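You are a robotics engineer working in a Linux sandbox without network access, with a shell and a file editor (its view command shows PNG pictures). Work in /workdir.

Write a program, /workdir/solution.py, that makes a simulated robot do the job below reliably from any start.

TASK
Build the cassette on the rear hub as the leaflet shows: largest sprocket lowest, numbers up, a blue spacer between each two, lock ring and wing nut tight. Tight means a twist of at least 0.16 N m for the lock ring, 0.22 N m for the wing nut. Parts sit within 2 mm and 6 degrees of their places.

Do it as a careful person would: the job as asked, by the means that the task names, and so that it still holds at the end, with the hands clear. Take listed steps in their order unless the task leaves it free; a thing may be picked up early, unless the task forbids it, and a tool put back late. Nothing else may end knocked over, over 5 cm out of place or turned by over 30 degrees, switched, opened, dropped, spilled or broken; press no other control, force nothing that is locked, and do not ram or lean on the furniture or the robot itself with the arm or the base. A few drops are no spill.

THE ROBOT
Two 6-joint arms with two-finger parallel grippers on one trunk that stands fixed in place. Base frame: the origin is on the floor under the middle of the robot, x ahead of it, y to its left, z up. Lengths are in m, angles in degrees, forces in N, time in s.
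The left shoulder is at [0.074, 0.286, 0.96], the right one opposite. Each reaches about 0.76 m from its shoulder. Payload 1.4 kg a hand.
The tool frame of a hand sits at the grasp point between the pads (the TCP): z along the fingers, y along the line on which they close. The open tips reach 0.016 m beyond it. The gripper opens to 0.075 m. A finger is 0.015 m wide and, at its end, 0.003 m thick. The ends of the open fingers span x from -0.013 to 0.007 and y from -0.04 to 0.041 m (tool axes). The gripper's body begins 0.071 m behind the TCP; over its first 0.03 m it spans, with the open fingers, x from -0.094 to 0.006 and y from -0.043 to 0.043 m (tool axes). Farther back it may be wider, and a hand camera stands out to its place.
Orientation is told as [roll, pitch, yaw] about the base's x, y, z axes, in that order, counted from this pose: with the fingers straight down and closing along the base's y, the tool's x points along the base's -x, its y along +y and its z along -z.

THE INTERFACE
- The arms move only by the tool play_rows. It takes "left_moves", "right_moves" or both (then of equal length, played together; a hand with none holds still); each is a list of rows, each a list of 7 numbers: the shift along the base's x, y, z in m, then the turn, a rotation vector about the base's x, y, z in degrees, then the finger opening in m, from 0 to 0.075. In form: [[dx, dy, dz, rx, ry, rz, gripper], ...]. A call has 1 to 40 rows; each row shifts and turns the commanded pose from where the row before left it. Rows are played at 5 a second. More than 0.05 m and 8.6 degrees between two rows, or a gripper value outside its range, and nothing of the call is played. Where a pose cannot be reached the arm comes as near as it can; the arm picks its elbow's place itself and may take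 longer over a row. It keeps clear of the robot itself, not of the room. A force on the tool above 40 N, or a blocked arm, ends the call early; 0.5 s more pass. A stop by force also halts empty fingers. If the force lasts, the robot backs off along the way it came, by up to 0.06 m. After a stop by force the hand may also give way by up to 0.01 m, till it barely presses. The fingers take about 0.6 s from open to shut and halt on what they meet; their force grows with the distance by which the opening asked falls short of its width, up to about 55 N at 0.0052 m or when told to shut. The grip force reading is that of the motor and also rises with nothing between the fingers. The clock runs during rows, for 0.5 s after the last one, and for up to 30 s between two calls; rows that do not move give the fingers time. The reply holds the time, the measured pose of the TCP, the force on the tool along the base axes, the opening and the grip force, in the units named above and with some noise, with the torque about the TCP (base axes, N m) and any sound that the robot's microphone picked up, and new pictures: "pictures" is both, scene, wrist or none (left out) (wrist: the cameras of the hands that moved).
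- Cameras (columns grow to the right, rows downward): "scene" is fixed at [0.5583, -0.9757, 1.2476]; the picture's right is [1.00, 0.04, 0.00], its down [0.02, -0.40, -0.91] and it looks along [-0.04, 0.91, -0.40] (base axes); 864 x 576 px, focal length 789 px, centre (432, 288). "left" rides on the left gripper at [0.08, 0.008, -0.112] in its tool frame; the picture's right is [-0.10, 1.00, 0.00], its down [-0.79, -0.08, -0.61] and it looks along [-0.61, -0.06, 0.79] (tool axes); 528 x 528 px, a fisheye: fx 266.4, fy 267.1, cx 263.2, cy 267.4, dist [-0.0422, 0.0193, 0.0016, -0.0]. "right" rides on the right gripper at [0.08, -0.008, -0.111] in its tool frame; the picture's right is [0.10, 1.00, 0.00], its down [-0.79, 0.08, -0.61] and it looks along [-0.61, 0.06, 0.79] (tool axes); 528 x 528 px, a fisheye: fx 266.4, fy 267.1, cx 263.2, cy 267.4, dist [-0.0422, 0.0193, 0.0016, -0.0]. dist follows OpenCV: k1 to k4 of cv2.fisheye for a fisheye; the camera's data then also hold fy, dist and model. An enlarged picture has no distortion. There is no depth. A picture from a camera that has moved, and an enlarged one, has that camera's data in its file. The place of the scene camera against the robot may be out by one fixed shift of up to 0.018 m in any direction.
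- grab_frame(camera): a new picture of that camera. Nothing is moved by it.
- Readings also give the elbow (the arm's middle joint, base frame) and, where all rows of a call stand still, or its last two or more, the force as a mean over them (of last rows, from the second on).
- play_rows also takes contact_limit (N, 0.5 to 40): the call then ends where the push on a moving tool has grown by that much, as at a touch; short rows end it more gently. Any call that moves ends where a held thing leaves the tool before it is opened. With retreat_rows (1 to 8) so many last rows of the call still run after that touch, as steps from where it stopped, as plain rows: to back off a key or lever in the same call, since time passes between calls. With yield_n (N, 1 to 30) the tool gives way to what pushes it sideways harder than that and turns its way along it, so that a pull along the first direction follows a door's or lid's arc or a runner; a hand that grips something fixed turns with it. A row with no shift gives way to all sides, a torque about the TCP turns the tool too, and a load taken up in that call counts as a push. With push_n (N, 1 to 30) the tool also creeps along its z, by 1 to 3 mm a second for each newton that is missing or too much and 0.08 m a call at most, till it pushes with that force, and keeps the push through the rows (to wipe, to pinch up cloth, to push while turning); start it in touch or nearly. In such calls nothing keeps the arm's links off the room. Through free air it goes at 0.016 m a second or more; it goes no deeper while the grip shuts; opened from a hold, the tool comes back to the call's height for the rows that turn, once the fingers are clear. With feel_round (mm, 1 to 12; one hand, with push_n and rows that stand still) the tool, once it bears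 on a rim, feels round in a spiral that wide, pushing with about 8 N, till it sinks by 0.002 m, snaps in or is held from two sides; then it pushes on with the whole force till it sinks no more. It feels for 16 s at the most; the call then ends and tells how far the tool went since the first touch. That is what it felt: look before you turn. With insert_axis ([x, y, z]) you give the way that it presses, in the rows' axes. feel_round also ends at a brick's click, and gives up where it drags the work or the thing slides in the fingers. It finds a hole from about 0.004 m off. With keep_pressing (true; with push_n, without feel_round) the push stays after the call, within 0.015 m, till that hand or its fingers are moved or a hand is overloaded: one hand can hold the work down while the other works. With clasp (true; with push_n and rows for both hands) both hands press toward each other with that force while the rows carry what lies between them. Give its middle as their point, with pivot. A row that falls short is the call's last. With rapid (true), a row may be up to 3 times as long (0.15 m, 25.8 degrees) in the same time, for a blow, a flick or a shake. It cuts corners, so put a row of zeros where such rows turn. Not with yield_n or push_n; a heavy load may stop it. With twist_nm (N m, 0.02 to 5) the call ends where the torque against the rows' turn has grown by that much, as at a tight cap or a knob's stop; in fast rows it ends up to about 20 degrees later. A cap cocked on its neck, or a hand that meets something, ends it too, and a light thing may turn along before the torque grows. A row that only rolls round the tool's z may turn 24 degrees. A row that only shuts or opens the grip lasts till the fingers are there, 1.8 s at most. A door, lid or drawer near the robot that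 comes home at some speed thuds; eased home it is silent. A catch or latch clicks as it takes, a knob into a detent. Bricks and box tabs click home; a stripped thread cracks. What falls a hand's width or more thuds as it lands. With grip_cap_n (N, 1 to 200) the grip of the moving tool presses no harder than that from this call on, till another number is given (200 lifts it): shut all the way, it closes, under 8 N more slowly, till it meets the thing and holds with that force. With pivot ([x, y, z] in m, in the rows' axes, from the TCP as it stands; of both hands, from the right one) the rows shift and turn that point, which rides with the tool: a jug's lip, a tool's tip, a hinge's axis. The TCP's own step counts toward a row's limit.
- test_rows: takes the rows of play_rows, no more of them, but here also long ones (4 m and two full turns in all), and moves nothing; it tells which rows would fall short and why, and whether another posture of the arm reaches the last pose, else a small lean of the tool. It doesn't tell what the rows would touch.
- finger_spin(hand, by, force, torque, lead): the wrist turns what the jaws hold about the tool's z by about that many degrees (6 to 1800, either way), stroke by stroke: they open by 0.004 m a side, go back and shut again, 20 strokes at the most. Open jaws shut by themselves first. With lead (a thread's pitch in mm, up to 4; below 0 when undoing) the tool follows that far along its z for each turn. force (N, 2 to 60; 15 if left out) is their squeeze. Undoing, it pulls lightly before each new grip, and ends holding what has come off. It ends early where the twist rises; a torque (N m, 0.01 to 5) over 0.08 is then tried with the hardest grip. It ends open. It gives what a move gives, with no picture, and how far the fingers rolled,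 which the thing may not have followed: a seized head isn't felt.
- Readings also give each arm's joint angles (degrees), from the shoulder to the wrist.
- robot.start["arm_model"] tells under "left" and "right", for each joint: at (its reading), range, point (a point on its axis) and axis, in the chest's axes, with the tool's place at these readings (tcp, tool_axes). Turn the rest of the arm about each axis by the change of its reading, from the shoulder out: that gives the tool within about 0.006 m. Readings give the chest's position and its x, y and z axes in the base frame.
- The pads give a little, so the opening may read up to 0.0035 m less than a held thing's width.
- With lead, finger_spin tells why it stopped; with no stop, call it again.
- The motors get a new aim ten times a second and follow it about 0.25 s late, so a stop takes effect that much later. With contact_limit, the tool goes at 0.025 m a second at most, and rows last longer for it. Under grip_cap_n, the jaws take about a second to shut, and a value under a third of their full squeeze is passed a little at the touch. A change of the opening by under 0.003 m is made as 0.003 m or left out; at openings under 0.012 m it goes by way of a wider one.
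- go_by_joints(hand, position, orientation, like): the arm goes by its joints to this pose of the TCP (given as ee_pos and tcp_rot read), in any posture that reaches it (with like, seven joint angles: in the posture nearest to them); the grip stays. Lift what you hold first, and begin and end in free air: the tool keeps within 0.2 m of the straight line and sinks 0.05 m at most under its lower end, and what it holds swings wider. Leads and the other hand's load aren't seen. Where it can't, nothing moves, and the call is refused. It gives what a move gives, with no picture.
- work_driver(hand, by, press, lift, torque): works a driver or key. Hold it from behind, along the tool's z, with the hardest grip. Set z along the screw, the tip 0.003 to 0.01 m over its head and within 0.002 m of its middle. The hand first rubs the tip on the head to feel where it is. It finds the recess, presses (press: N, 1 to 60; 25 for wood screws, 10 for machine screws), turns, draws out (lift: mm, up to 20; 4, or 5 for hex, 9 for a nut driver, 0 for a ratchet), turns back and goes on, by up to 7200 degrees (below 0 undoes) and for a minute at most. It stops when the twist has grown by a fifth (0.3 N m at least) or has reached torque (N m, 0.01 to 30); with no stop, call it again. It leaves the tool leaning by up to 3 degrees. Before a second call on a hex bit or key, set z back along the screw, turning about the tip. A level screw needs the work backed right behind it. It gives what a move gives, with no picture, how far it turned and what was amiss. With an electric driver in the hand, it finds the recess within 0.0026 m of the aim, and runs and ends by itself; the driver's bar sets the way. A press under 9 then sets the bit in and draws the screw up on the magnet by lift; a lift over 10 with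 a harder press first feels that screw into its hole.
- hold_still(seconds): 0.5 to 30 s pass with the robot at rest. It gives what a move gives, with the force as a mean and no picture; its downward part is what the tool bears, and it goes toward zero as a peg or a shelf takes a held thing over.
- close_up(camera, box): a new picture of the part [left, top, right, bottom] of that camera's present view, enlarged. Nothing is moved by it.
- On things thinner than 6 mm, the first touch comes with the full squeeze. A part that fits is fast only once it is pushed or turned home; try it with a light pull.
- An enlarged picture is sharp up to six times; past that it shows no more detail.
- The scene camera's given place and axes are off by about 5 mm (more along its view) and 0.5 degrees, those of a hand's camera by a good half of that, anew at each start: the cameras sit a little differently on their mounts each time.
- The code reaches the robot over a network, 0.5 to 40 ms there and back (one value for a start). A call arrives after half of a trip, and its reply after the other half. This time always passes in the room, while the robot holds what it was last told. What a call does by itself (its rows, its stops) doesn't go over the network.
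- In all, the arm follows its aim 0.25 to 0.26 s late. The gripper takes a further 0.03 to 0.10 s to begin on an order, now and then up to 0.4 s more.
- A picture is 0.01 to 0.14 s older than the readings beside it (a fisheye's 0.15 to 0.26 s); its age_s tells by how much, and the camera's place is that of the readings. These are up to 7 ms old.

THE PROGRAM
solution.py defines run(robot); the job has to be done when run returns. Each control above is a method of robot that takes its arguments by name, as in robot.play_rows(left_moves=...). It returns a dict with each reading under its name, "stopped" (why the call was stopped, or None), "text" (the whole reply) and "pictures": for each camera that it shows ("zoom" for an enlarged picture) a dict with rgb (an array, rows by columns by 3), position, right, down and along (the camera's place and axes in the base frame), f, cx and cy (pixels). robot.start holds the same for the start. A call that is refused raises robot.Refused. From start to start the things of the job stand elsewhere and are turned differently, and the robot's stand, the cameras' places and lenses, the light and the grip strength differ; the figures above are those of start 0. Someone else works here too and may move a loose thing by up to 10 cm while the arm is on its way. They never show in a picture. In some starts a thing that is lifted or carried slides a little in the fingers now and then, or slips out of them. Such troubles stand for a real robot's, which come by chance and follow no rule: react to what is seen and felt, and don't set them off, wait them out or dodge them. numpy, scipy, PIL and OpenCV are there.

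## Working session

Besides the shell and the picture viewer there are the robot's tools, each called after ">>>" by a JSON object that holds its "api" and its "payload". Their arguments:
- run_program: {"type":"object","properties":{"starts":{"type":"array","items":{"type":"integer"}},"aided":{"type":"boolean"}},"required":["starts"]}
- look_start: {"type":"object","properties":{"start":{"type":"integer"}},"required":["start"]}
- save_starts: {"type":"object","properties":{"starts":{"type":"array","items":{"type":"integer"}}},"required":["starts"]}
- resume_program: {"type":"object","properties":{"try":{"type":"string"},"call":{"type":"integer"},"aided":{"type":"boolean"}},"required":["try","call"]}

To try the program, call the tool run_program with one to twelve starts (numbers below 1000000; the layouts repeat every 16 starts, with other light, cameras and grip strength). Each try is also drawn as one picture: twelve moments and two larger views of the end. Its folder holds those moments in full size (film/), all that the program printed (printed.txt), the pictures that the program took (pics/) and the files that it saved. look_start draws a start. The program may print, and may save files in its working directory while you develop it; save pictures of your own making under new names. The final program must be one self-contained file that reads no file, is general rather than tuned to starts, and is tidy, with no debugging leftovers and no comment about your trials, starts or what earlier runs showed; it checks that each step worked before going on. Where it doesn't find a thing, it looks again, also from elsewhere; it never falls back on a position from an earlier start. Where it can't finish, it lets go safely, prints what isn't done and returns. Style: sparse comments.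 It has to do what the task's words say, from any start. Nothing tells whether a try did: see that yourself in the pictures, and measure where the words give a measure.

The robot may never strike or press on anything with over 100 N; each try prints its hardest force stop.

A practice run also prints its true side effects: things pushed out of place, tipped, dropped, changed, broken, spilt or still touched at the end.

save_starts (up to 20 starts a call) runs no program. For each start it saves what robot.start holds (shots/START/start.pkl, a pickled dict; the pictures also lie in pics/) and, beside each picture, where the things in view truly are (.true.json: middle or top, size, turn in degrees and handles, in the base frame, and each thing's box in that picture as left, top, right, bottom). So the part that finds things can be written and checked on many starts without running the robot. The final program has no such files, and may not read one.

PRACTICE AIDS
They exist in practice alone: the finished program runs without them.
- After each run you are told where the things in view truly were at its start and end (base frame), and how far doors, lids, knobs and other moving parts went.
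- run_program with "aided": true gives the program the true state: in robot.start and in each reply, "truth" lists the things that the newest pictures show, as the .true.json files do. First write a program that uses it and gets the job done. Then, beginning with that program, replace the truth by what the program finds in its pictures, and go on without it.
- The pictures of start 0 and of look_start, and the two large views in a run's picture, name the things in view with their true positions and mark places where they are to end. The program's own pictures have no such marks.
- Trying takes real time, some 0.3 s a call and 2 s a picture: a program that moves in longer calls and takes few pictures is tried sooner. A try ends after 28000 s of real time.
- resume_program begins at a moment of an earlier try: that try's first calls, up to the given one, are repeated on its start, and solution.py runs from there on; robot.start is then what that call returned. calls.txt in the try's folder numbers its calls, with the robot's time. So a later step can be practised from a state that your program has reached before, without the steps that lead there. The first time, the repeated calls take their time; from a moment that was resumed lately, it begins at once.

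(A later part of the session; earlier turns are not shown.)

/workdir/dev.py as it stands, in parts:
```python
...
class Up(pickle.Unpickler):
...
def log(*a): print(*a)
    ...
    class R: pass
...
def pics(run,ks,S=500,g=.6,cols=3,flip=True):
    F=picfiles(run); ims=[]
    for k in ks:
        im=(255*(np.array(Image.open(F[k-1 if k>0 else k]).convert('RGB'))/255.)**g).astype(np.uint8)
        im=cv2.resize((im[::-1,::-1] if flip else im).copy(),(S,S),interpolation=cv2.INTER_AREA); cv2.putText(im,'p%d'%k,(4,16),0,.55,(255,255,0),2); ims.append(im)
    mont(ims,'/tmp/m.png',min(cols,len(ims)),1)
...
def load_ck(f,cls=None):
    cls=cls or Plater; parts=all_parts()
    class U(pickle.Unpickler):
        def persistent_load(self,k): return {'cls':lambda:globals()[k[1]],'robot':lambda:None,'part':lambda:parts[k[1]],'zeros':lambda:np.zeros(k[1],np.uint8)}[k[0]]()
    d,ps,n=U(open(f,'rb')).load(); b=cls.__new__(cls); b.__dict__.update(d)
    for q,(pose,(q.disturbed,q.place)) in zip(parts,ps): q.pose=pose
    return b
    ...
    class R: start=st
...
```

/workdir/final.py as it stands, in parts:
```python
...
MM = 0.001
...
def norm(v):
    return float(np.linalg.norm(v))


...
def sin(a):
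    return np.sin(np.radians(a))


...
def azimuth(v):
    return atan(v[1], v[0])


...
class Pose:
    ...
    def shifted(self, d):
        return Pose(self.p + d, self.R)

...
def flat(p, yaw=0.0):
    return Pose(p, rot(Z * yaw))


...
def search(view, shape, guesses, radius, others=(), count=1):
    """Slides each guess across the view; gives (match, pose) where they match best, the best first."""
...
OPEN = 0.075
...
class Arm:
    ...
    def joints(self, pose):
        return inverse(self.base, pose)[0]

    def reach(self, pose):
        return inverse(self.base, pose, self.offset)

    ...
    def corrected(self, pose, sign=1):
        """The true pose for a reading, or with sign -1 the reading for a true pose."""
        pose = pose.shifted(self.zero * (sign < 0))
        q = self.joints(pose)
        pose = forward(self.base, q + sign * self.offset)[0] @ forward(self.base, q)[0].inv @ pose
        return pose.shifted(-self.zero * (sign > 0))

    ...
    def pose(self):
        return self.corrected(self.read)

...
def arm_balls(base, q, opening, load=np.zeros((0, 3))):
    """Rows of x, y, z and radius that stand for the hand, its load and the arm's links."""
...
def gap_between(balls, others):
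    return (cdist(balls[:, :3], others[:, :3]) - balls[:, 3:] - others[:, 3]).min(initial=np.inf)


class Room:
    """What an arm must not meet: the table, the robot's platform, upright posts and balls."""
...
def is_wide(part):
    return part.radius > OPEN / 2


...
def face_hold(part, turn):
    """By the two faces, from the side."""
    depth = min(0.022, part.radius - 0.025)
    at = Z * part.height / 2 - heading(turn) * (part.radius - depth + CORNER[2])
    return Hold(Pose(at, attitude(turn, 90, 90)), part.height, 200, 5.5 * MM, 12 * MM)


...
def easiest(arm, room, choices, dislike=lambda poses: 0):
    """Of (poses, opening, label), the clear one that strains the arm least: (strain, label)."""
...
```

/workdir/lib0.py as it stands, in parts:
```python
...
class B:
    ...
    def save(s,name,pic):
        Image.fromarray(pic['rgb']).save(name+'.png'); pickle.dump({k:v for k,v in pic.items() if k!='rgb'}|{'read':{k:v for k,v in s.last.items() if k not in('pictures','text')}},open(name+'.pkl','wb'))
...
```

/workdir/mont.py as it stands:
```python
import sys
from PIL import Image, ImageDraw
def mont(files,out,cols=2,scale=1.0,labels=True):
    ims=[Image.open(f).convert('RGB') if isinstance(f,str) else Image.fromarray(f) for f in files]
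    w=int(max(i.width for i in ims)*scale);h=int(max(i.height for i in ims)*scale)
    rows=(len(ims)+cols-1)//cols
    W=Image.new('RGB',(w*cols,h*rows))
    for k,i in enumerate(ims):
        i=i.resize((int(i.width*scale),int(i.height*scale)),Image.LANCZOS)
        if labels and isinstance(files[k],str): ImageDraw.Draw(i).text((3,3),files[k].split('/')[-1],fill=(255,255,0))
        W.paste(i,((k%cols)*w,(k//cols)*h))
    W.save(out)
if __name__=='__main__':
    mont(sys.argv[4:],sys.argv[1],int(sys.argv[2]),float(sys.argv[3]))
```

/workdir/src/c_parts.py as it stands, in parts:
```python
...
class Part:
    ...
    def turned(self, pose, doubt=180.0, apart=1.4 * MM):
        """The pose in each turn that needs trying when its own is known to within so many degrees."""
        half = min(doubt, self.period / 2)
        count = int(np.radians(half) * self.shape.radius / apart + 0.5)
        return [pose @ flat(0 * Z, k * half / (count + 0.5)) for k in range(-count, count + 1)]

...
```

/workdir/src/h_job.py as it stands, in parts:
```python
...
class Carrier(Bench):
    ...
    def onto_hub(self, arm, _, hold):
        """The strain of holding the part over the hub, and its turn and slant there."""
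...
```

View /tmp/m.png

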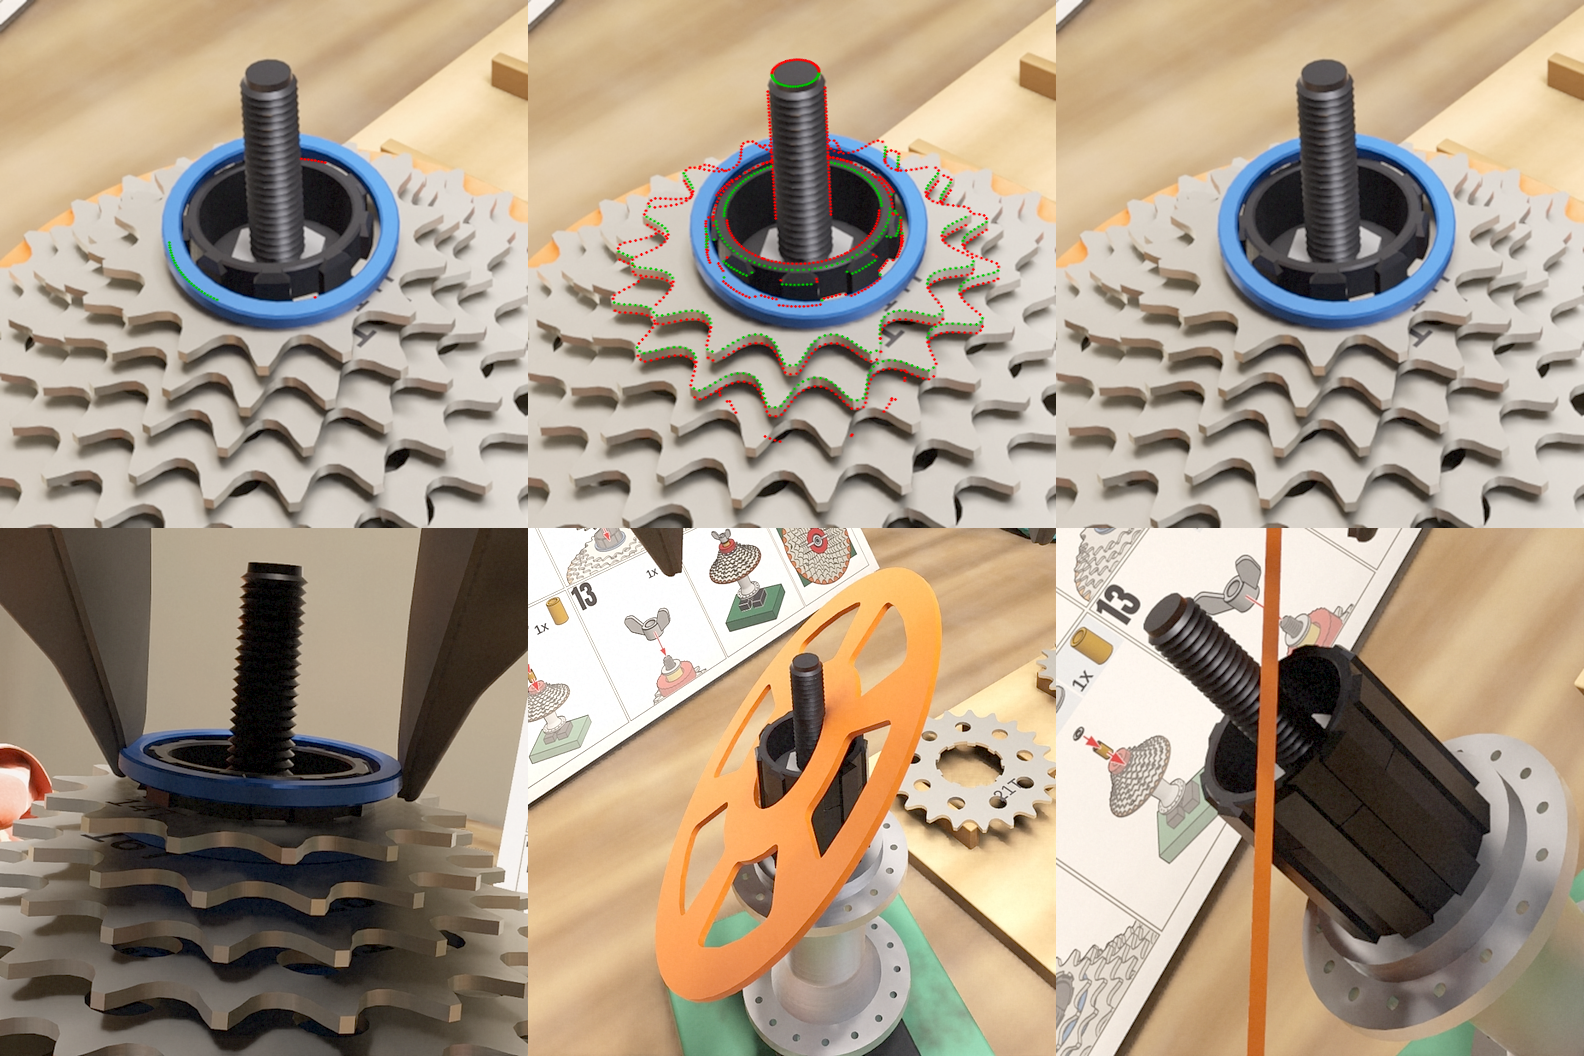

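```bash
cd /workdir && cat > /tmp/f.py <<'E'
from dev import *
import re
def parse(l):
    m=re.search(r'\[([^\[\]]*)\] yaw (\S+) tilt \[([^\]]*)\]',l); p=np.array(m[1].split(),float)*MM; t=np.r_[np.array(m[3].split(),float),0]
    return flat(p,float(m[2])).turned(t)
for run in sorted(glob.glob('runs/049_*'))+['runs/047_start422']:
    ck=sorted(glob.glob(run+'/ck_*.pkl'),key=lambda f:int(f.split('ck_')[1].split('_')[0]))
    b=load_ck(ck[0],Builder); L,arm=b.arms['left'],b.arms['right']; post=L.corrected(b.post); lb=arm_balls(L.base,L.joints(post),OPEN)
    out=[]; seen=set()
    for l in open(run+'/log.txt'):
        if 'SEAT' in l:
            part=next(p for p in b.parts if p.name in l); pose=parse(l).shifted(part.seat*Z)
            if not is_wide(part) or pose.tilt<5 or part.name in seen: continue
            seen.add(part.name); b.part=part; holds=[face_hold(part,t) for t in range(0,360,5)]; room=Room(b.table,[],[])
            hold=easiest(arm, room, [([b.hub @ pose @ h.tool], 0.03, h) for h in holds if (pose @ h.tool).R[2, 2] < 0.08 - .6 * sin(pose.tilt)])[1]
            if hold is None: continue
            t=b.hub@pose@hold.tool; yaw=b.onto_hub(arm,pose,hold)[1][0]
            g=[gap_between(arm_balls(arm.base,arm.joints(x),0.024),lb)*1000 for x in (t@Pose(-.075*Z),t@Pose(-.035*Z),t,b.hub@flat(0*Z,yaw)@hold.tool)]
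            out.append('%s az%.0f %s'%(part.name[:2],azimuth(t.R[:,2]),np.round(g).astype(int)))
            if '470' in run: print([ (np.round(arm.reach(x)[0]),arm.reach(x)[1]) for x in (t@Pose(-.075*Z),t@Pose(-.035*Z),t)])
    print(run[-3:],post.p,'%.0f'%azimuth(post.R[:,2]),'d %.2f'%norm((post@L.mount).p-b.hub.p+.04*Z),' | '.join(out))
E
timeout 400 python3 - < /tmp/f.py; python3 - <<'E'
from PIL import Image
Image.open('/workdir/runs/049_start470/film/06_124s.png').save('/tmp/m.png')
E
```

```text
464 [0.48 0.08 1.  ] -50 d 0.31 sp az28 [ 78  63  58 145] | 32 az29 [ 89  80  69 147] | 28 az30 [ 92  81  71 144] | 24 az25 [ 87  73  66 138] | 21 az27 [103  89  77 137] | 18 az27 [ 97  83  75 137]
465 [0.48 0.1  1.01] -47 d 0.30 sp az34 [ 60  47  38 130] | 32 az29 [ 67  57  42 130] | 28 az30 [ 73  59  47 127] | 24 az31 [ 73  58  51 125] | 21 az30 [ 76  60  53 124] | 18 az31 [ 82  67  58 124]
466 [0.42 0.24 1.01] -33 d 0.30 sp az40 [ 47  34  32 124] | 32 az43 [60 50 43 72] | 28 az48 [77 64 55 69] | 24 az45 [ 73  58  53 102] | 21 az48 [ 73  59  55 100] | 18 az45 [ 75  60  56 100]
467 [0.42 0.2  1.01] -39 d 0.30 sp az43 [ 57  44  41 124] | 32 az41 [ 66  56  45 131] | 28 az43 [ 75  64  53 128] | 24 az43 [74 61 54 64] | 21 az42 [97 84 70 63] | 18 az43 [83 69 61 63]
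469 [0.36 0.2  1.01] -42 d 0.30 sp az49 [ 74  65  63 143] | 32 az47 [ 83  73  66 145] | 28 az47 [ 89  78  69 142] | 24 az46 [ 87  74  69 139] | 21 az48 [ 91  77  73 138] | 18 az48 [110  96  83 138]
[(array([ 46.,  38.,  68.,  31., -20.,  85.]), np.float64(16.989193316242485)), (array([ 45.,  46.,  61.,  30., -18.,  84.]), np.float64(13.760302499220625)), (array([ 43.,  53.,  53.,  30., -18.,  83.]), np.float64(9.756010033192094))]
470 [0.5  0.19 1.01] -36 d 0.30 sp az19 [15  4  3 99]
471 [0.32 0.2  1.01] -45 d 0.29 sp az47 [ 76  65  52 136] | 32 az51 [ 85  77  66 138] | 28 az51 [ 93  84  70 134] | 24 az51 [ 90  80  69 131] | 21 az51 [ 92  82  71 130] | 18 az52 [107  97  81 130]
472 [0.37 0.2  1.01] -42 d 0.30 sp az45 [ 67  57  52 140] | 32 az48 [ 84  76  67 142] | 28 az44 [ 81  71  62 138] | 24 az47 [ 88  76  68 135] | 21 az47 [ 89  77  70 134] | 18 az47 [109  97  82 133]
473 [0.43 0.15 1.  ] -45 d 0.29 sp az39 [ 61  49  43 128] | 32 az37 [ 68  59  47 127] | 28 az38 [ 73  64  51 125] | 24 az39 [ 73  62  53 124] | 21 az43 [100  90  73 123] | 18 az38 [ 98  89  72 121]
475 [0.43 0.15 1.01] -45 d 0.30 sp az39 [ 60  47  42 131] | 32 az41 [ 75  66  54 133] | 28 az40 [ 81  71  57 130] | 24 az40 [ 78  65  56 125] | 21 az42 [101  90  74 126] | 18 az43 [105  95  78 126]
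476 [0.47 0.11 1.01] -47 d 0.30 sp az33 [ 61  47  41 131] | 32 az34 [ 74  65  52 133] | 28 az34 [ 77  67  54 130] | 24 az30 [ 71  58  52 126] | 21 az36 [101  89  73 127] | 18 az32 [ 97  85  71 125]
478 [0.47 0.11 1.01] -47 d 0.30 sp az31 [ 61  47  41 133] | 32 az33 [ 72  63  51 135] | 28 az34 [ 80  70  58 132] | 24 az35 [ 80  68  60 129] | 21 az39 [105  94  78 130] | 18 az34 [ 93  80  67 128]
422 [0.5  0.19 1.01] -36 d 0.30 sp az28 [ 26  20  13 101] | 32 az38 [53 49 37 95] | 28 az39 [59 53 49 91] | 24 az39 [59 52 47 87] | 21 az35 [54 45 43 86] | 18 az39 [68 62 49 86]
```

View /tmp/m.png

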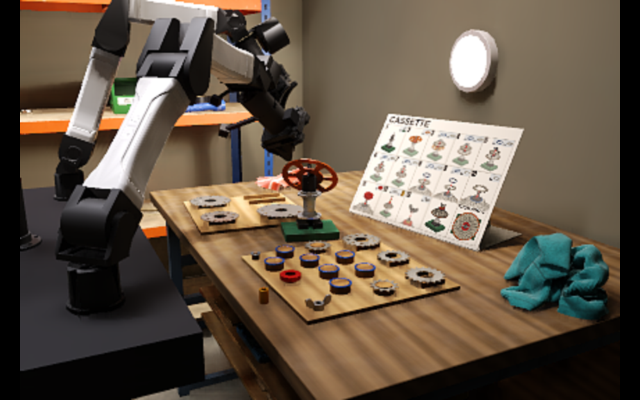

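```bash
cd /workdir && awk '/===== wing nut/{f=1} f' runs/049_start464/log.txt | grep -v "settle\|held\|site\|STOPPED" | sed 's/stopped in row \([0-9]*\) (\w* hand): /r\1 /; s/; the commanded pose is now[^[]*//' | cut -c1-190 | sed -n '1,75p;140,160p'
```

```text
[p356 2033.3s] ===== wing nut right lean 75 yaw 200 slant 0
[p357 2041.1s] TROUBLE that side of the wing nut rests on the bench
[p359 2051.4s] close 0.70 [3.01 5.91 0.15] yaw -0.1 tilt [ 0.9  -0.38]
[p360 2054.3s] close 0.68 [-0.1  -0.01 -0.08] yaw 0.1 tilt [-0.03  0.01]
[p360 2056.8s]   sank True [ 0.86  1.27  0.03  0.55 -0.26 -0.04]
[p361 2057.5s]   down 0.66 [-0.82  0.19 -0.28]
[p361 2061.3s]   w 11.8 of 13.0
[p362 2075.2s] ===== wing nut right lean 75 yaw 230 slant 0
[p364 2085.1s] close 0.66 [ 0.46 -1.71 -1.12] yaw -2.0 tilt [ 0.86 -0.21]
[p365 2086.8s] close 0.65 [-0.6   2.36  1.75] yaw 2.4 tilt [ 0.1  -0.31]
[p365 2087.9s]   sank True [-1.69 -0.3   0.45 -0.66 -1.76  0.38]
[p366 2088.6s]   down 0.73 [0.35 1.48 0.46]
[p366 2092.2s]   w 12.2 of 12.6
[p368 2105.9s]     at [ 3.98 -1.34 43.21] yaw -131.9 tilt [-0.61 -1.89] [-0.3 -0.2  1.9]
[p369 2109.1s]     at [-1.91 -4.22 36.63] yaw -131.0 tilt [-0.79 -0.08] [-1.2  0.1  1.2]
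[p370 2120.8s]     at [ 0.1   1.98 28.96] yaw -130.4 tilt [1.36 1.  ] [ 0.6 -0.3  1.9]
[p370 2120.8s]   MISS 0
[p371 2132.2s]     at [-1.6   1.06 25.2 ] yaw -129.1 tilt [-0.89 -0.07] [ 0.9  0.9 -0.6]
[p372 2134.8s]     at [-0.63  0.7  24.88] yaw -126.6 tilt [-0.66 -2.57] [ 3.2  1.8 -0.7]
[p373 2143.2s]   eye 0.78 0.44 [-0.88 -0.51 25.54] yaw -125.8 tilt [-0.77  0.32] hub [ 0.05 -0.78 -0.  ] [ 0.6  0.1 -1.1]
[p373 2143.2s] SEAT wing nut [-0.1   0.12  5.91] yaw -125.8 tilt [-0.77  0.32]
[p373 2143.2s] STROKES left 45 100.0
[p374 2154.9s]   thread 0.84 [-0.33 -0.08 25.15] yaw -126.5 tilt [ 0.34 -0.72]
[p375 2160.1s]   thread 0.74 [-0.19  0.15 24.78] yaw -125.2 tilt [-0.01 -1.21]
[p375 2171.7s]   twist 45 of 45 None [ 9.3 -3.9  3.7] [ 0.15 -0.02  0.02] w 18.1
[p376 2173.9s]     at [ 2.49  0.36 23.72] yaw -169.6 tilt [-0.48 -0.81] [ 1.7 -0.5  0.8]
[p376 2173.9s]   CAUGHT True [-0.01  0.06 24.53] yaw -169.6 tilt [-0.48 -0.81]
[p377 2182.2s]   thread 0.80 [-0.41 -0.03 24.84] yaw -169.6 tilt [-0.19 -0.32]
[p377 2197.4s]   twist 92 of 92 None [-6.8  3.4 -0.1] [ 0.03 -0.08  0.05] w 48.2
[p378 2198.8s]     at [ 1.08  0.21 24.23] yaw 97.9 tilt [ 0.18 -0.34] [-2.3  0.7  0.4]
[p378 2198.8s]   CAUGHT True [-0.01  0.1  24.65] yaw 97.9 tilt [ 0.18 -0.34]
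[p379 2205.3s]   thread 0.74 [-0.48 -0.05 24.57] yaw 98.2 tilt [-0.15 -0.54]
[p379 2218.1s]   twist 90 of 90 None [-2.1  1.9  1.1] [0.12 0.07 0.03] w 18.1
[p380 2218.8s]     at [ 3.46 -0.75 22.87] yaw 9.7 tilt [-2.14  0.96] [-0.5  0.4  2. ]
[p380 2218.8s]   CAUGHT True [ 0.09 -1.05 23.9 ] yaw 9.7 tilt [-2.14  0.96]
[p381 2227.3s]   thread 0.85 [-0.38 -0.03 24.31] yaw 11.6 tilt [-0.1  -0.36]
[p381 2235.4s]   twist 90 of 90 None [-11.3   4.9   0.5] [ 0.1  -0.33  0.14] w 48.2
[p382 2241.5s]   thread 0.70 [-0.37 -0.06 24.09] yaw -79.6 tilt [-0.15 -0.24]
[p382 2256.2s]   twist 93 of 94 None [-13.4   4.   -1. ] [ 0.07 -0.15  0.15] w 18.1
[p383 2262.2s]   thread 0.81 [-0.44 -0.03 23.86] yaw -168.6 tilt [ 0.15 -0.42]
[p383 2272.3s]   twist 89 of 89 None [-9.4  3.4  0. ] [ 0.06 -0.23  0.17] w 48.2
[p384 2278.2s]   thread 0.77 [-0.47 -0.08 23.6 ] yaw 102.3 tilt [ 0.   -0.18]
[p384 2288.1s]   twist 94 of 94 None [ 1.2 -0.7  0.1] [ 0.02 -0.01  0.08] w 18.1
[p385 2294.0s]   thread 0.80 [-0.43 -0.04 23.34] yaw 10.6 tilt [ 0.15 -0.45]
[p385 2305.7s]   twist 90 of 90 None [-11.9   3.4  -0.4] [ 0.04 -0.24  0.14] w 48.4
[p386 2312.3s]   thread 0.75 [-0.44 -0.05 23.07] yaw -79.7 tilt [ 0.15 -0.18]
[p386 2323.3s]   twist 92 of 92 None [-11.3   3.7   0. ] [-0.03 -0.09  0.12] w 18.3
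[p387 2329.9s]   thread 0.80 [-0.42 -0.04 22.83] yaw -170.1 tilt [ 0.03 -0.46]
[p387 2342.2s]   twist 90 of 91 None [-14.7   4.7   0.2] [ 0.08 -0.31  0.15] w 48.4
[p388 2347.9s]   thread 0.73 [-0.44 -0.04 22.53] yaw 99.4 tilt [-0.16 -0.55]
[p388 2359.2s]   twist 91 of 92 None [-9.3  3.4  0.4] [-0.05 -0.01  0.09] w 18.1
[p389 2365.2s]   thread 0.77 [-0.44 -0.04 22.31] yaw 11.0 tilt [-0.14 -0.36]
[p389 2376.6s]   twist 90 of 90 None [-9.8  4.1 -0.9] [ 0.06 -0.24  0.13] w 48.2
[p390 2383.3s]   thread 0.75 [-0.43 -0.06 22.06] yaw -80.1 tilt [-0.36 -0.52]
[p390 2391.9s]   twist 92 of 93 None [ 5.  -1.6  1.5] [ 0.08 -0.03  0.12] w 18.1
[p391 2397.8s]   thread 0.80 [-0.38 -0.04 21.82] yaw -171.0 tilt [ 0.   -0.58]
[p391 2404.6s]   twist 89 of 90 None [-16.2   5.    0.2] [ 0.11 -0.32  0.14] w 48.2
[p392 2410.4s]   thread 0.72 [-0.41 -0.04 21.55] yaw 99.4 tilt [-0.09 -0.3 ]
[p392 2420.7s]   twist 91 of 92 None [-11.9   3.6   0.4] [-0.02 -0.08  0.12] w 18.1
[p393 2427.4s]   thread 0.77 [-0.36 -0.04 21.34] yaw 9.5 tilt [-0.05 -0.47]
[p393 2434.5s]   twist 90 of 90 None [-3.3  1.  -0.2] [ 0.02 -0.29  0.08] w 48.2
[p394 2440.3s]   thread 0.75 [-0.49 -0.05 21.03] yaw -80.9 tilt [ 0.   -0.35]
[p394 2449.2s]   twist 91 of 91 None [-12.3   4.1  -1.1] [-0.03  0.03  0.12] w 18.1
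[p395 2456.0s]   thread 0.77 [-0.47 -0.04 20.77] yaw -169.5 tilt [-0.3  -0.36]
[p395 2469.5s]   twist 90 of 90 None [-7.6  1.9 -0.3] [ 0.03 -0.25  0.07] w 48.2
[p396 2476.2s]   thread 0.72 [-0.46 -0.06 20.56] yaw 99.4 tilt [-0.26 -0.5 ]
[p396 2486.6s]   twist 92 of 92 None [-7.1  3.  -0.3] [-0.04  0.    0.11] w 18.1
[p397 2493.3s]   thread 0.76 [-0.41 -0.03 20.27] yaw 8.9 tilt [-0.14 -0.27]
[p397 2506.7s]   twist 89 of 89 None [-10.9   4.4   0.9] [-0.03 -0.1   0.09] w 48.2
[p398 2513.2s]   thread 0.77 [-0.49 -0.06 20.13] yaw -80.1 tilt [-0.09 -0.17]
[p398 2526.0s]   twist 92 of 92 None [-11.5   4.   -0.6] [ 0.06 -0.04  0.1 ] w 18.1
[p399 2532.7s]   thread 0.77 [-0.41 -0.04 19.81] yaw -169.3 tilt [-0.03 -0.38]
[p399 2543.9s]   twist 90 of 90 None [-12.    3.5  -0.7] [ 0.04 -0.22  0.12] w 48.2
[p400 2550.3s]   thread 0.71 [-0.4  -0.05 19.63] yaw 100.2 tilt [ 0.01 -0.21]
[p400 2559.8s]   twist 92 of 93 None [-13.6   5.    0.8] [ 0.06 -0.15  0.15] w 18.1
[p433 3054.6s]   thread 0.62 [-0.21  0.45 19.15] yaw -132.5 tilt [0.44 0.09]
[p433 3063.0s]   twist 19 of 20 None [-12.8   5.2  -0.1] [ 0.02 -0.07  0.13] w 17.1
[p434 3067.7s]   thread 0.60 [-0.1   0.21 17.98] yaw -133.2 tilt [-0.75  0.26]
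[p434 3082.0s]   twist 19 of 20 None [-0.2  0.4  0.9] [0.09 0.01 0.03] w 16.9
[p435 3086.0s]   thread 0.60 [-0.08  0.18 18.26] yaw -133.5 tilt [-0.29  0.11]
[p435 3095.9s]   twist 19 of 19 None [ 7.7 -2.3  0.8] [ 0.06  0.06 -0.03] w 17.1
[p436 3100.6s]   thread 0.61 [-0.21  0.46 19.06] yaw -132.8 tilt [0.44 0.05]
[p436 3109.0s]   twist 19 of 20 None [-3.9  1.4  1.3] [ 0.02 -0.02 -0.01] w 17.1
[p437 3113.8s]   thread 0.62 [-0.12  0.26 18.01] yaw -133.5 tilt [-0.6  -0.09]
[p437 3121.8s]   twist 19 of 20 None [-6.5  2.3  0.6] [ 0.02 -0.11  0.12] w 17.1
[p437 3123.1s] TROUBLE the wing nut does not get tight
[p438 3129.0s] FOOT 0.70 [-1.78  1.44  0.  ] yaw 0.2 tilt [0.03 0.03]
[p439 3130.5s]   eye 0.72 0.49 [-0.66 -0.4  19.43] yaw -132.3 tilt [-0.7   0.39] hub [-2.21  1.36  0.  ] [-0.1 -0.5  0.7]
[p439 3130.5s] SEAT wing nut [-0.06  0.08 -0.07] yaw -132.3 tilt [-0.7   0.39]
[p439 3130.5s] STROKES left 45 100.0
[p440 3136.8s]   thread 0.81 [-0.19 -0.05 19.26] yaw -133.3 tilt [ 0.2  -0.28]
[p441 3143.1s]   thread 0.63 [-0.26  0.26 19.04] yaw -131.9 tilt [ 0.48 -0.02]
[p441 3153.5s]   twist 25 of 39 r6 the torque grew by the amount asked[ 4.6 -1.1  1.7] [ 0.04 -0.02 -0.09] w 17.1
[p442 3156.9s]   thread 0.62 [-0.17  0.48 18.84] yaw -137.8 tilt [ 0.18 -0.24]
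[p442 3167.2s]   twist 14 of 15 None [-3.6  1.5  0.6] [-0.1  -0.03  0.05] w 17.4
[p442 3167.2s] Traceback (most recent call last):
```

```bash
cd /workdir && f() { grep -v "settle\|held\|site\|STOPPED" | sed 's/stopped in row \([0-9]*\) (\w* hand): /r\1 /; s/; the commanded pose is now[^[]*//; s/the torque grew by the amount asked/TORQ /' | cut -c1-130; }; awk '/p401 /{f=1} /p412 /{f=0} f' runs/049_start464/log.txt | f; for r in 466 467 469 471 472 473 475 478; do echo $r; grep "STROKES" runs/049_start$r/log.txt | tail -1; grep "twist\|thread" runs/049_start$r/log.txt | tail -10 | f; done; cat > /tmp/f.py <<'E'
from dev import *
pics('runs/049_start464',[402,403,404,405,420,442],S=400)
E
timeout 100 python3 - < /tmp/f.py
```

```text
[p401 2565.8s]   thread 0.78 [-0.43 -0.04 19.3 ] yaw 10.4 tilt [-0.03 -0.38]
[p401 2578.3s]   twist 89 of 90 None [-8.8  3.5 -0.6] [ 0.03 -0.23  0.09] w 48.2
[p402 2585.0s]   thread 0.73 [-0.38 -0.05 18.97] yaw -79.3 tilt [-0.16 -0.29]
[p402 2599.7s]   twist 65 of 93 r11 TORQ [ 4.7 -2.7  2.1] [ 0.07  0.02 -0.05] w 19.6
[p403 2603.2s]   thread 0.68 [-0.26  0.39 18.96] yaw -121.6 tilt [0.22 0.22]
[p403 2619.6s]   twist 26 of 27 None [-11.6   3.6   0.2] [ 0.24 -0.13  0.38] w 16.8
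[p404 2624.7s]   thread 0.65 [-0.21  0.4  18.94] yaw -127.8 tilt [0.22 0.29]
[p404 2635.2s]   twist 21 of 24 r4 TORQ [ 5.4 -2.4  2. ] [ 0.14  0.01 -0.11] w 17.1
[p405 2640.1s]   thread 0.65 [-0.11  0.21 17.99] yaw -130.4 tilt [-0.44 -0.16]
[p405 2652.6s]   twist 21 of 23 None [-13.3   5.   -0.5] [-0.09 -0.4   0.47] w 16.9
[p406 2657.3s]   thread 0.63 [-0.17  0.35 18.84] yaw -131.0 tilt [ 0.04 -0.07]
[p406 2666.1s]   twist 19 of 20 None [-3.2  1.3  0.1] [0.09 0.09 0.08] w 16.9
[p407 2670.9s]   thread 0.62 [-0.19  0.38 18.89] yaw -131.1 tilt [0.01 0.39]
[p407 2679.4s]   twist 20 of 22 r4 TORQ [ 3.6 -1.5  1.1] [ 0.14 -0.02  0.03] w 17.1
[p408 2684.7s]   thread 0.63 [-0.16  0.07 18.22] yaw -131.9 tilt [-0.52  0.05]
[p408 2697.8s]   twist 20 of 21 None [-4.4  1.7  0.2] [-0.14 -0.01  0.16] w 16.8
[p409 2702.5s]   thread 0.64 [-0.13  0.15 18.2 ] yaw -132.0 tilt [-0.48 -0.09]
[p409 2713.2s]   twist 19 of 20 None [-3.5  1.3 -0.7] [0.05 0.01 0.06] w 17.1
[p410 2717.9s]   thread 0.62 [-0.13  0.27 17.97] yaw -132.0 tilt [-0.49 -0.15]
[p410 2726.2s]   twist 20 of 21 r3 TORQ [-0.1 -0.2 -0.3] [0.   0.01 0.03] w 17.1
[p411 2730.9s]   thread 0.61 [-0.22  0.47 19.15] yaw -131.1 tilt [0.69 0.25]
[p411 2743.9s]   twist 20 of 20 None [-1.3  0.4 -0.3] [-0.03 -0.05  0.01] w 16.8
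466
[p335 1757.4s] STROKES left 10 190.0
[p350 2049.0s]   thread 0.76 [-0.17 -0.47 19.76] yaw 167.7 tilt [ 1.53 -0.11]
[p350 2061.1s]   twist 181 of 182 None [-4.1  0.3  0.3] [ 0.05 -0.21  0.07] w 18.3
[p351 2070.5s]   thread 0.74 [-0.03 -0.09 19.28] yaw -11.5 tilt [ 1.83 -0.3 ]
[p351 2088.1s]   twist 183 of 184 None [ 0.4 -0.4  1. ] [ 0.02 -0.03  0.03] w 17.0
[p352 2097.4s]   thread 0.78 [-0.06 -0.16 18.96] yaw -172.6 tilt [1.58 0.26]
[p352 2106.6s]   twist 39 of 182 r7 TORQ [ 0.1  0.9 -0.2] [-0.11 -0.04 -0.07] w 17.0
[p353 2112.6s]   thread 0.73 [ 0.18 -0.14 18.84] yaw 169.6 tilt [1.67 0.34]
[p353 2121.1s]   twist 7 of 75 r8 TORQ [0.2 0.1 0.1] [ 0.09 -0.05 -0.02] w 48.0
[p354 2125.0s]   thread 0.77 [ 0.24 -0.09 18.9 ] yaw 162.3 tilt [ 1.94 -0.74]
[p354 2132.8s]   twist 1 of 90 r4 TORQ [ 3.3 -0.2  1.3] [-0.06 -0.05 -0.04] w 48.0
467
[p350 1943.5s] STROKES left 10 190.0
[p364 2234.5s]   thread 0.65 [-0.02 -0.04 19.82] yaw 158.6 tilt [ 0.86 -1.25]
[p364 2250.6s]   twist 182 of 182 None [-9.1  3.7 -0.1] [-0.07  0.01  0.05] w 18.2
[p365 2261.3s]   thread 0.67 [-0.14 -0.28 19.52] yaw -19.4 tilt [ 0.13 -1.31]
[p365 2277.7s]   twist 182 of 181 None [-11.6   3.   -0.4] [-0.06 -0.09  0.14] w 18.2
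[p366 2288.1s]   thread 0.67 [-0.13 -0.28 18.95] yaw 166.1 tilt [ 0.25 -1.62]
[p366 2297.6s]   twist 36 of 183 r7 TORQ [-0.8  1.2  0.5] [-0.04  0.08 -0.14] w 17.5
[p367 2304.3s]   thread 0.72 [ 0.11 -0.16 18.61] yaw 147.8 tilt [ 0.12 -0.93]
[p367 2310.2s]   twist 0 of 65 r3 TORQ [ 0.7 -1.6  0.5] [ 0.12 -0.02 -0.08] w 48.1
[p368 2314.7s]   thread 0.79 [ 0.09 -0.07 18.73] yaw 147.4 tilt [ 0.99 -2.11]
[p368 2322.7s]   twist 0 of 82 r3 TORQ [-0.3  0.3  0.7] [ 0.1  -0.06 -0.02] w 48.1
469
[p327 1760.4s] STROKES left 10 190.0
[p341 2006.9s]   thread 0.85 [-0.3  -0.51 20.12] yaw -115.1 tilt [1.38 0.2 ]
[p341 2022.4s]   twist 180 of 181 None [ 0.  -0.6 -0.3] [ 0.08 -0.01  0.1 ] w 48.2
[p342 2031.3s]   thread 0.86 [-0.27 -0.48 19.66] yaw 65.5 tilt [1.35 0.28]
[p342 2045.7s]   twist 181 of 182 None [11.2 -4.3  3.9] [-0.01  0.27  0.24] w 48.2
[p343 2054.7s]   thread 0.85 [-0.27 -0.48 19.34] yaw -114.0 tilt [1.18 0.58]
[p343 2062.8s]   twist 5 of 182 r3 TORQ [-9.4  3.6  0.6] [-0.08 -0.21 -0.2 ] w 48.2
[p344 2068.6s]   thread 0.79 [-0.04  0.03 18.5 ] yaw -113.2 tilt [ 1.06 -0.61]
[p344 2083.6s]   twist 35 of 88 r27 TORQ [0.3 0.2 0.3] [-0.07 -0.08  0.03] w 16.8
[p345 2086.7s]   thread 0.76 [ 0.   -0.01 18.69] yaw -126.3 tilt [ 0.88 -0.53]
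[p345 2102.6s]   twist 22 of 59 r18 TORQ [-0.4  0.7 -0.7] [-0.1  -0.03  0.  ] w 16.8
471
[p339 1839.3s] STROKES left 10 190.0
[p355 2123.8s]   thread 0.75 [-0.07 -0.13 20.2 ] yaw -24.4 tilt [-0.46 -0.67]
[p355 2137.1s]   twist 183 of 183 None [-1.1 -1.8 -0.8] [ 0.   -0.15  0.15] w 18.1
[p356 2146.5s]   thread 0.76 [-0.09 -0.15 19.67] yaw 153.8 tilt [-0.6  -0.55]
[p356 2161.5s]   twist 182 of 182 None [ 1.8 -0.9  0.4] [-0.01 -0.1   0.09] w 17.9
[p357 2170.9s]   thread 0.80 [-0.08 -0.13 19.22] yaw -26.6 tilt [-0.77 -0.49]
[p357 2185.8s]   twist 138 of 181 r21 TORQ [ 0.7  1.8 -0.8] [-0.14  0.05 -0.08] w 17.1
[p358 2188.6s]   thread 0.75 [ 0.03 -0.13 18.93] yaw -143.3 tilt [ 0.33 -0.6 ]
[p358 2203.7s]   twist 28 of 45 r22 TORQ [ 0.2 -0.1  0.6] [-0.2   0.02  0.  ] w 16.6
[p359 2207.9s]   thread 0.75 [ 0.01 -0.17 18.98] yaw -149.7 tilt [ 0.73 -0.54]
[p359 2223.1s]   twist 23 of 37 r18 TORQ [-0.1  0.8  0.9] [-0.22  0.01  0.03] w 16.8
472
[p332 1763.9s] STROKES left 10 190.0
[p348 2042.8s]   thread 0.86 [ 0.07  0.13 18.53] yaw -114.3 tilt [0.46 0.98]
[p348 2051.3s]   twist 8 of 182 r3 TORQ [ 7.  -1.5  1.7] [-0.1  -0.14 -0.07] w 48.2
[p349 2057.8s]   thread 0.81 [ 0.2  -0.14 19.28] yaw -119.5 tilt [0.81 1.03]
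[p349 2078.3s]   twist 84 of 84 None [-7.9  4.1  0. ] [-0.13 -0.23 -0.06] w 16.9
[p350 2088.8s]   thread 0.79 [-0.01 -0.03 18.98] yaw 176.4 tilt [1.18 1.81]
[p350 2105.6s]   twist 40 of 184 r7 TORQ [-1.3  0.1 -0.1] [-0.03 -0.08 -0.06] w 17.5
[p351 2111.6s]   thread 0.82 [ 0.1  -0.13 19.18] yaw 155.2 tilt [0.21 0.21]
[p351 2119.1s]   twist 0 of 74 r3 TORQ [ 0.2 -0.2 -0.3] [0.06 0.   0.05] w 48.1
[p352 2122.8s]   thread 0.84 [ 0.05 -0.03 19.38] yaw 154.1 tilt [-0.64 -0.71]
[p352 2132.3s]   twist 0 of 92 r3 TORQ [-0.4 -0.4  0.7] [-0.03 -0.03  0.07] w 48.1
473
[p376 2022.6s] STROKES left 15 140.0
[p402 2411.1s]   thread 0.81 [-0.06  0.01 18.88] yaw -4.0 tilt [ 1.32 -0.97]
[p402 2421.9s]   twist 90 of 90 None [-13.4   5.2   0. ] [ 0.02 -0.35  0.07] w 48.3
[p403 2428.4s]   thread 0.76 [-0.11  0.02 18.15] yaw -94.1 tilt [-0.24 -0.9 ]
[p403 2439.1s]   twist 90 of 92 None [ 5.2 -2.4  2.3] [0.09 0.1  0.18] w 17.2
[p404 2445.5s]   thread 0.74 [ 0.07 -0.01 18.66] yaw -161.2 tilt [ 1.06 -1.56]
[p404 2453.6s]   twist 2 of 91 r2 TORQ [-4.3  2.5 -3. ] [ 0.19  0.03 -0.17] w 48.3
[p405 2458.4s]   thread 0.78 [-0.27 -0.06 18.61] yaw -160.8 tilt [ 1.29 -0.89]
[p405 2466.3s]   twist 0 of 112 r3 TORQ [-1.6 -0.6  0.9] [ 0.21  0.11 -0.01] w 47.9
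[p406 2468.9s]   thread 0.78 [-0.29 -0.07 18.8 ] yaw -161.0 tilt [ 1.49 -0.79]
[p406 2472.6s]   twist 0 of 115 r3 TORQ [-0.5  0.3  0. ] [ 0.11  0.08 -0.05] w 47.9
475
[p350 1881.5s] STROKES left 15 140.0
[p377 2268.8s]   thread 0.78 [-0.11  0.02 19.02] yaw 86.8 tilt [-0.75  0.12]
[p377 2277.5s]   twist 67 of 92 r11 TORQ [ 5.6 -2.6  2.7] [ 0.02  0.15 -0.06] w 16.9
[p378 2285.0s]   thread 0.77 [-0.   -0.   19.11] yaw 42.5 tilt [-0.54  0.33]
[p379 2301.0s]   thread 0.74 [ 0.14  0.04 19.1 ] yaw 49.5 tilt [-0.73 -0.47]
[p379 2312.5s]   twist 10 of 115 r3 TORQ [-7.3  3.5 -0.3] [-0.06 -0.01 -0.09] w 48.2
[p380 2319.4s]   thread 0.71 [-0.    0.01 18.79] yaw 39.9 tilt [-1.33 -0.02]
[p380 2331.1s]   twist 33 of 45 r25 TORQ [ 3.3 -1.7  0.4] [ 0.   -0.03  0.04] w 16.8
[p381 2337.0s]   thread 0.73 [-0.02 -0.   18.96] yaw 32.9 tilt [-1.3  -0.01]
[p381 2345.1s]   twist 1 of 103 r3 TORQ [-4.3  3.3 -0.1] [-0.28 -0.2  -0.03] w 48.0
478
[p333 1905.1s] STROKES left 35 100.0
[p365 2416.6s]   thread 0.78 [-0.06 -0.01 18.65] yaw -142.3 tilt [ 0.59 -0.42]
[p365 2422.7s]   twist 1 of 91 r2 TORQ [ 6.8 -5.   2.5] [ 0.19  0.21 -0.16] w 48.2
[p366 2430.1s]   thread 0.71 [ 0.12 -0.16 18.59] yaw -142.6 tilt [0.41 0.23]
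[p366 2439.6s]   twist 21 of 22 None [-4.5  1.  -0.1] [ 0.03 -0.04  0.11] w 17.6
[p367 2446.8s]   thread 0.83 [-0.05 -0.01 18.76] yaw -158.1 tilt [ 0.85 -0.39]
[p367 2453.6s]   twist 2 of 92 r2 TORQ [-2.4  2.5 -1. ] [ 0.17  0.03 -0.1 ] w 48.2
[p368 2456.4s]   thread 0.90 [-0.13 -0.04 18.78] yaw -157.9 tilt [ 0.84 -0.08]
[p368 2461.8s]   twist 0 of 95 r3 TORQ [-2.9  2.3 -2.8] [-0.26 -0.21 -0.1 ] w 47.9
[p369 2465.1s]   thread 0.90 [-0.05 -0.02 18.85] yaw -158.2 tilt [ 0.54 -0.01]
[p369 2475.3s]   twist 0 of 97 r3 TORQ [-7.   6.1 -0.1] [-0.25 -0.16 -0.12] w 47.9
```

View /tmp/m.png

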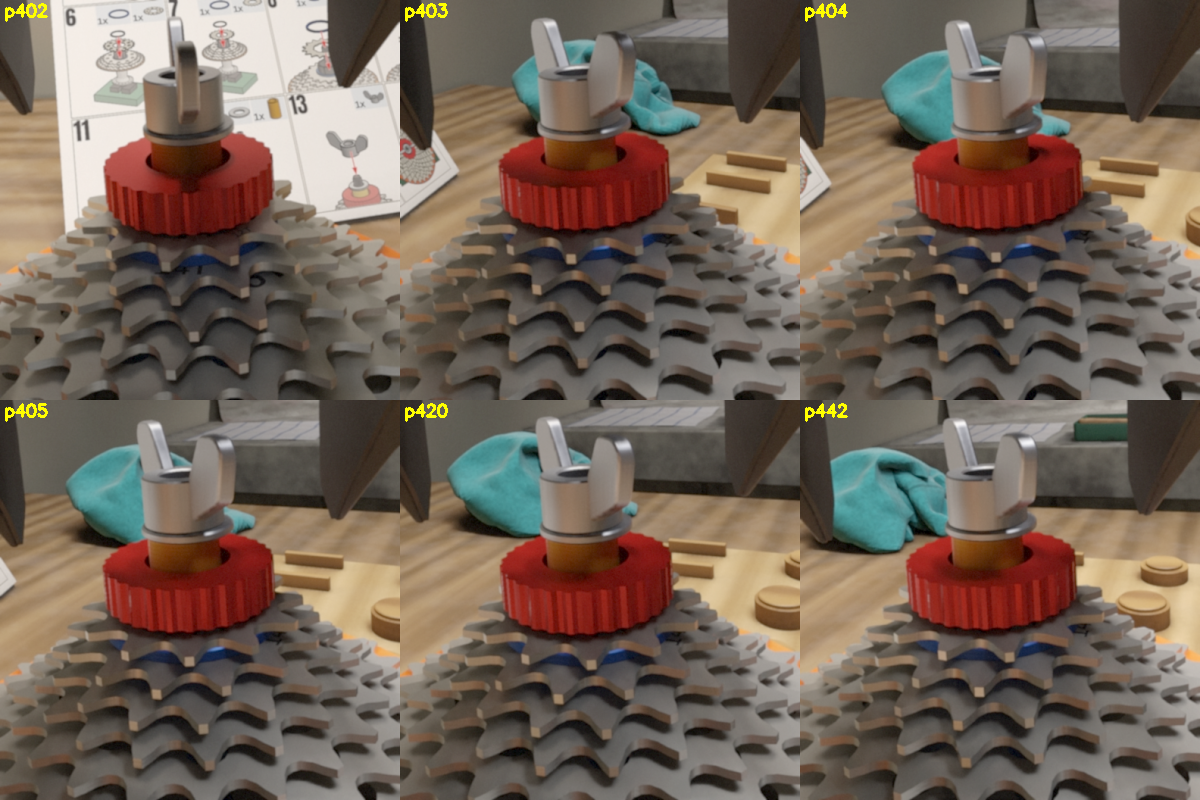

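```bash
cd /workdir
f() { grep -v "settle\|held\|site\|STOPPED" | sed 's/stopped in row \([0-9]*\) (\w* hand): /r\1 /; s/; the commanded pose is now[^[]*//; s/the torque grew by the amount asked/TORQ /' | cut -c1-140; }; awk '/===== lock ring/{f=1} /STROKES/{f=0} f' runs/049_start476/log.txt | f | head -70; echo; grep -B8 -A4 "STOPPED.*force\|STOPPED.* N" runs/049_start467/log.txt | grep -v settle | cut -c1-220 | head -30
```

```text
[p280 1371.7s] ===== lock ring left lean 40 yaw 120 slant 0
[p282 1380.7s] close 0.79 [1.05 0.82 0.17] yaw 0.1 tilt [0.04 0.05]
[p283 1386.1s] close 0.74 [-1.02 -0.64  0.18] yaw -0.1 tilt [-0.07  0.04]
[p284 1388.8s] close 0.76 [-0.42 -0.18  0.23] yaw -0.0 tilt [ 0.01 -0.03]
[p284 1390.3s]   sank True [-0.41  2.21 -1.22  0.32  0.16  0.32]
[p285 1391.7s]   down 0.73 [ 2.42  1.37 -0.14]
[p285 1393.5s]   w 38.4 of 39.7
[p287 1401.0s]     at [ 2.77 -1.61 53.86] yaw 120.8 tilt [ 0.19 -0.25] [-2.8  0.8  0.7]
[p288 1403.8s]     at [ 4.31  0.51 23.79] yaw 120.4 tilt [ 0.66 -0.24] [1.5 0.1 0.9]
[p289 1410.8s]     at [-2.81  0.42  9.07] yaw 120.2 tilt [-0.32  0.24] [-1.7  0.7 -1.5]
[p290 1418.0s]     at [ 0.07 -0.14  7.26] yaw 120.1 tilt [-0.16  0.14] [ 2.1 -0.9 -0.3]
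[p291 1422.4s]     at [0.4  0.28 5.4 ] yaw 119.9 tilt [-0.   -0.13] [-0.2  0.7  2.1]
[p292 1430.8s]   eye 0.91 0.57 [0.57 0.48 4.99] yaw 120.3 tilt [-0.19  0.26] hub [-3.01  0.56  0.  ] [-0.4  1.6 -0.4]
[p292 1430.8s] SEAT lock ring [ 0.04 -0.04  4.26] yaw 120.3 tilt [-0.19  0.26]

[p113 380.4s] ===== 28-tooth sprocket left lean 28 yaw 320.0 slant 0
[p115 390.2s] close 0.92 [ 1.74  0.71 -0.04] yaw -0.2 tilt [0.02 0.  ]
[p116 395.7s] close 0.89 [ 0.05 -0.17  0.17] yaw 0.0 tilt [ 0.05 -0.05]
[p116 399.6s]   sank True [ 1.07 -0.43 -0.24 -0.05  0.19 -0.28]
[p117 400.3s]   down 0.87 [-0.3  -0.54  0.28]
[p117 402.4s] TRUTH twenty-four tooth sprocket [428. 326. 762.] -90.0
[p117 402.4s]    STOPPED play_rows stopped in row 2 (left hand): the force on the tool passed its limit at 40 N (the readings are from after the stop); the commanded pose is now the measured one
[p117 403.4s]   w 38.9 of 41.9
[p118 406.4s]   held 0.87 [2.86 0.72 2.17] yaw -1.0 tilt [ 0.49 -2.42] w 38.9 corner [-32.31 -16.7   -6.07]
[p119 411.2s]   held 0.81 [ 0.04  0.09 -0.06] yaw -0.0 tilt [ 0.08 -0.01] w 38.9 corner [-32.35 -16.81  -5.98]
[p119 411.2s]   site 0.61 [ 1.8   1.77 -0.23] yaw 0.4 tilt [-0.14 -0.08]
```

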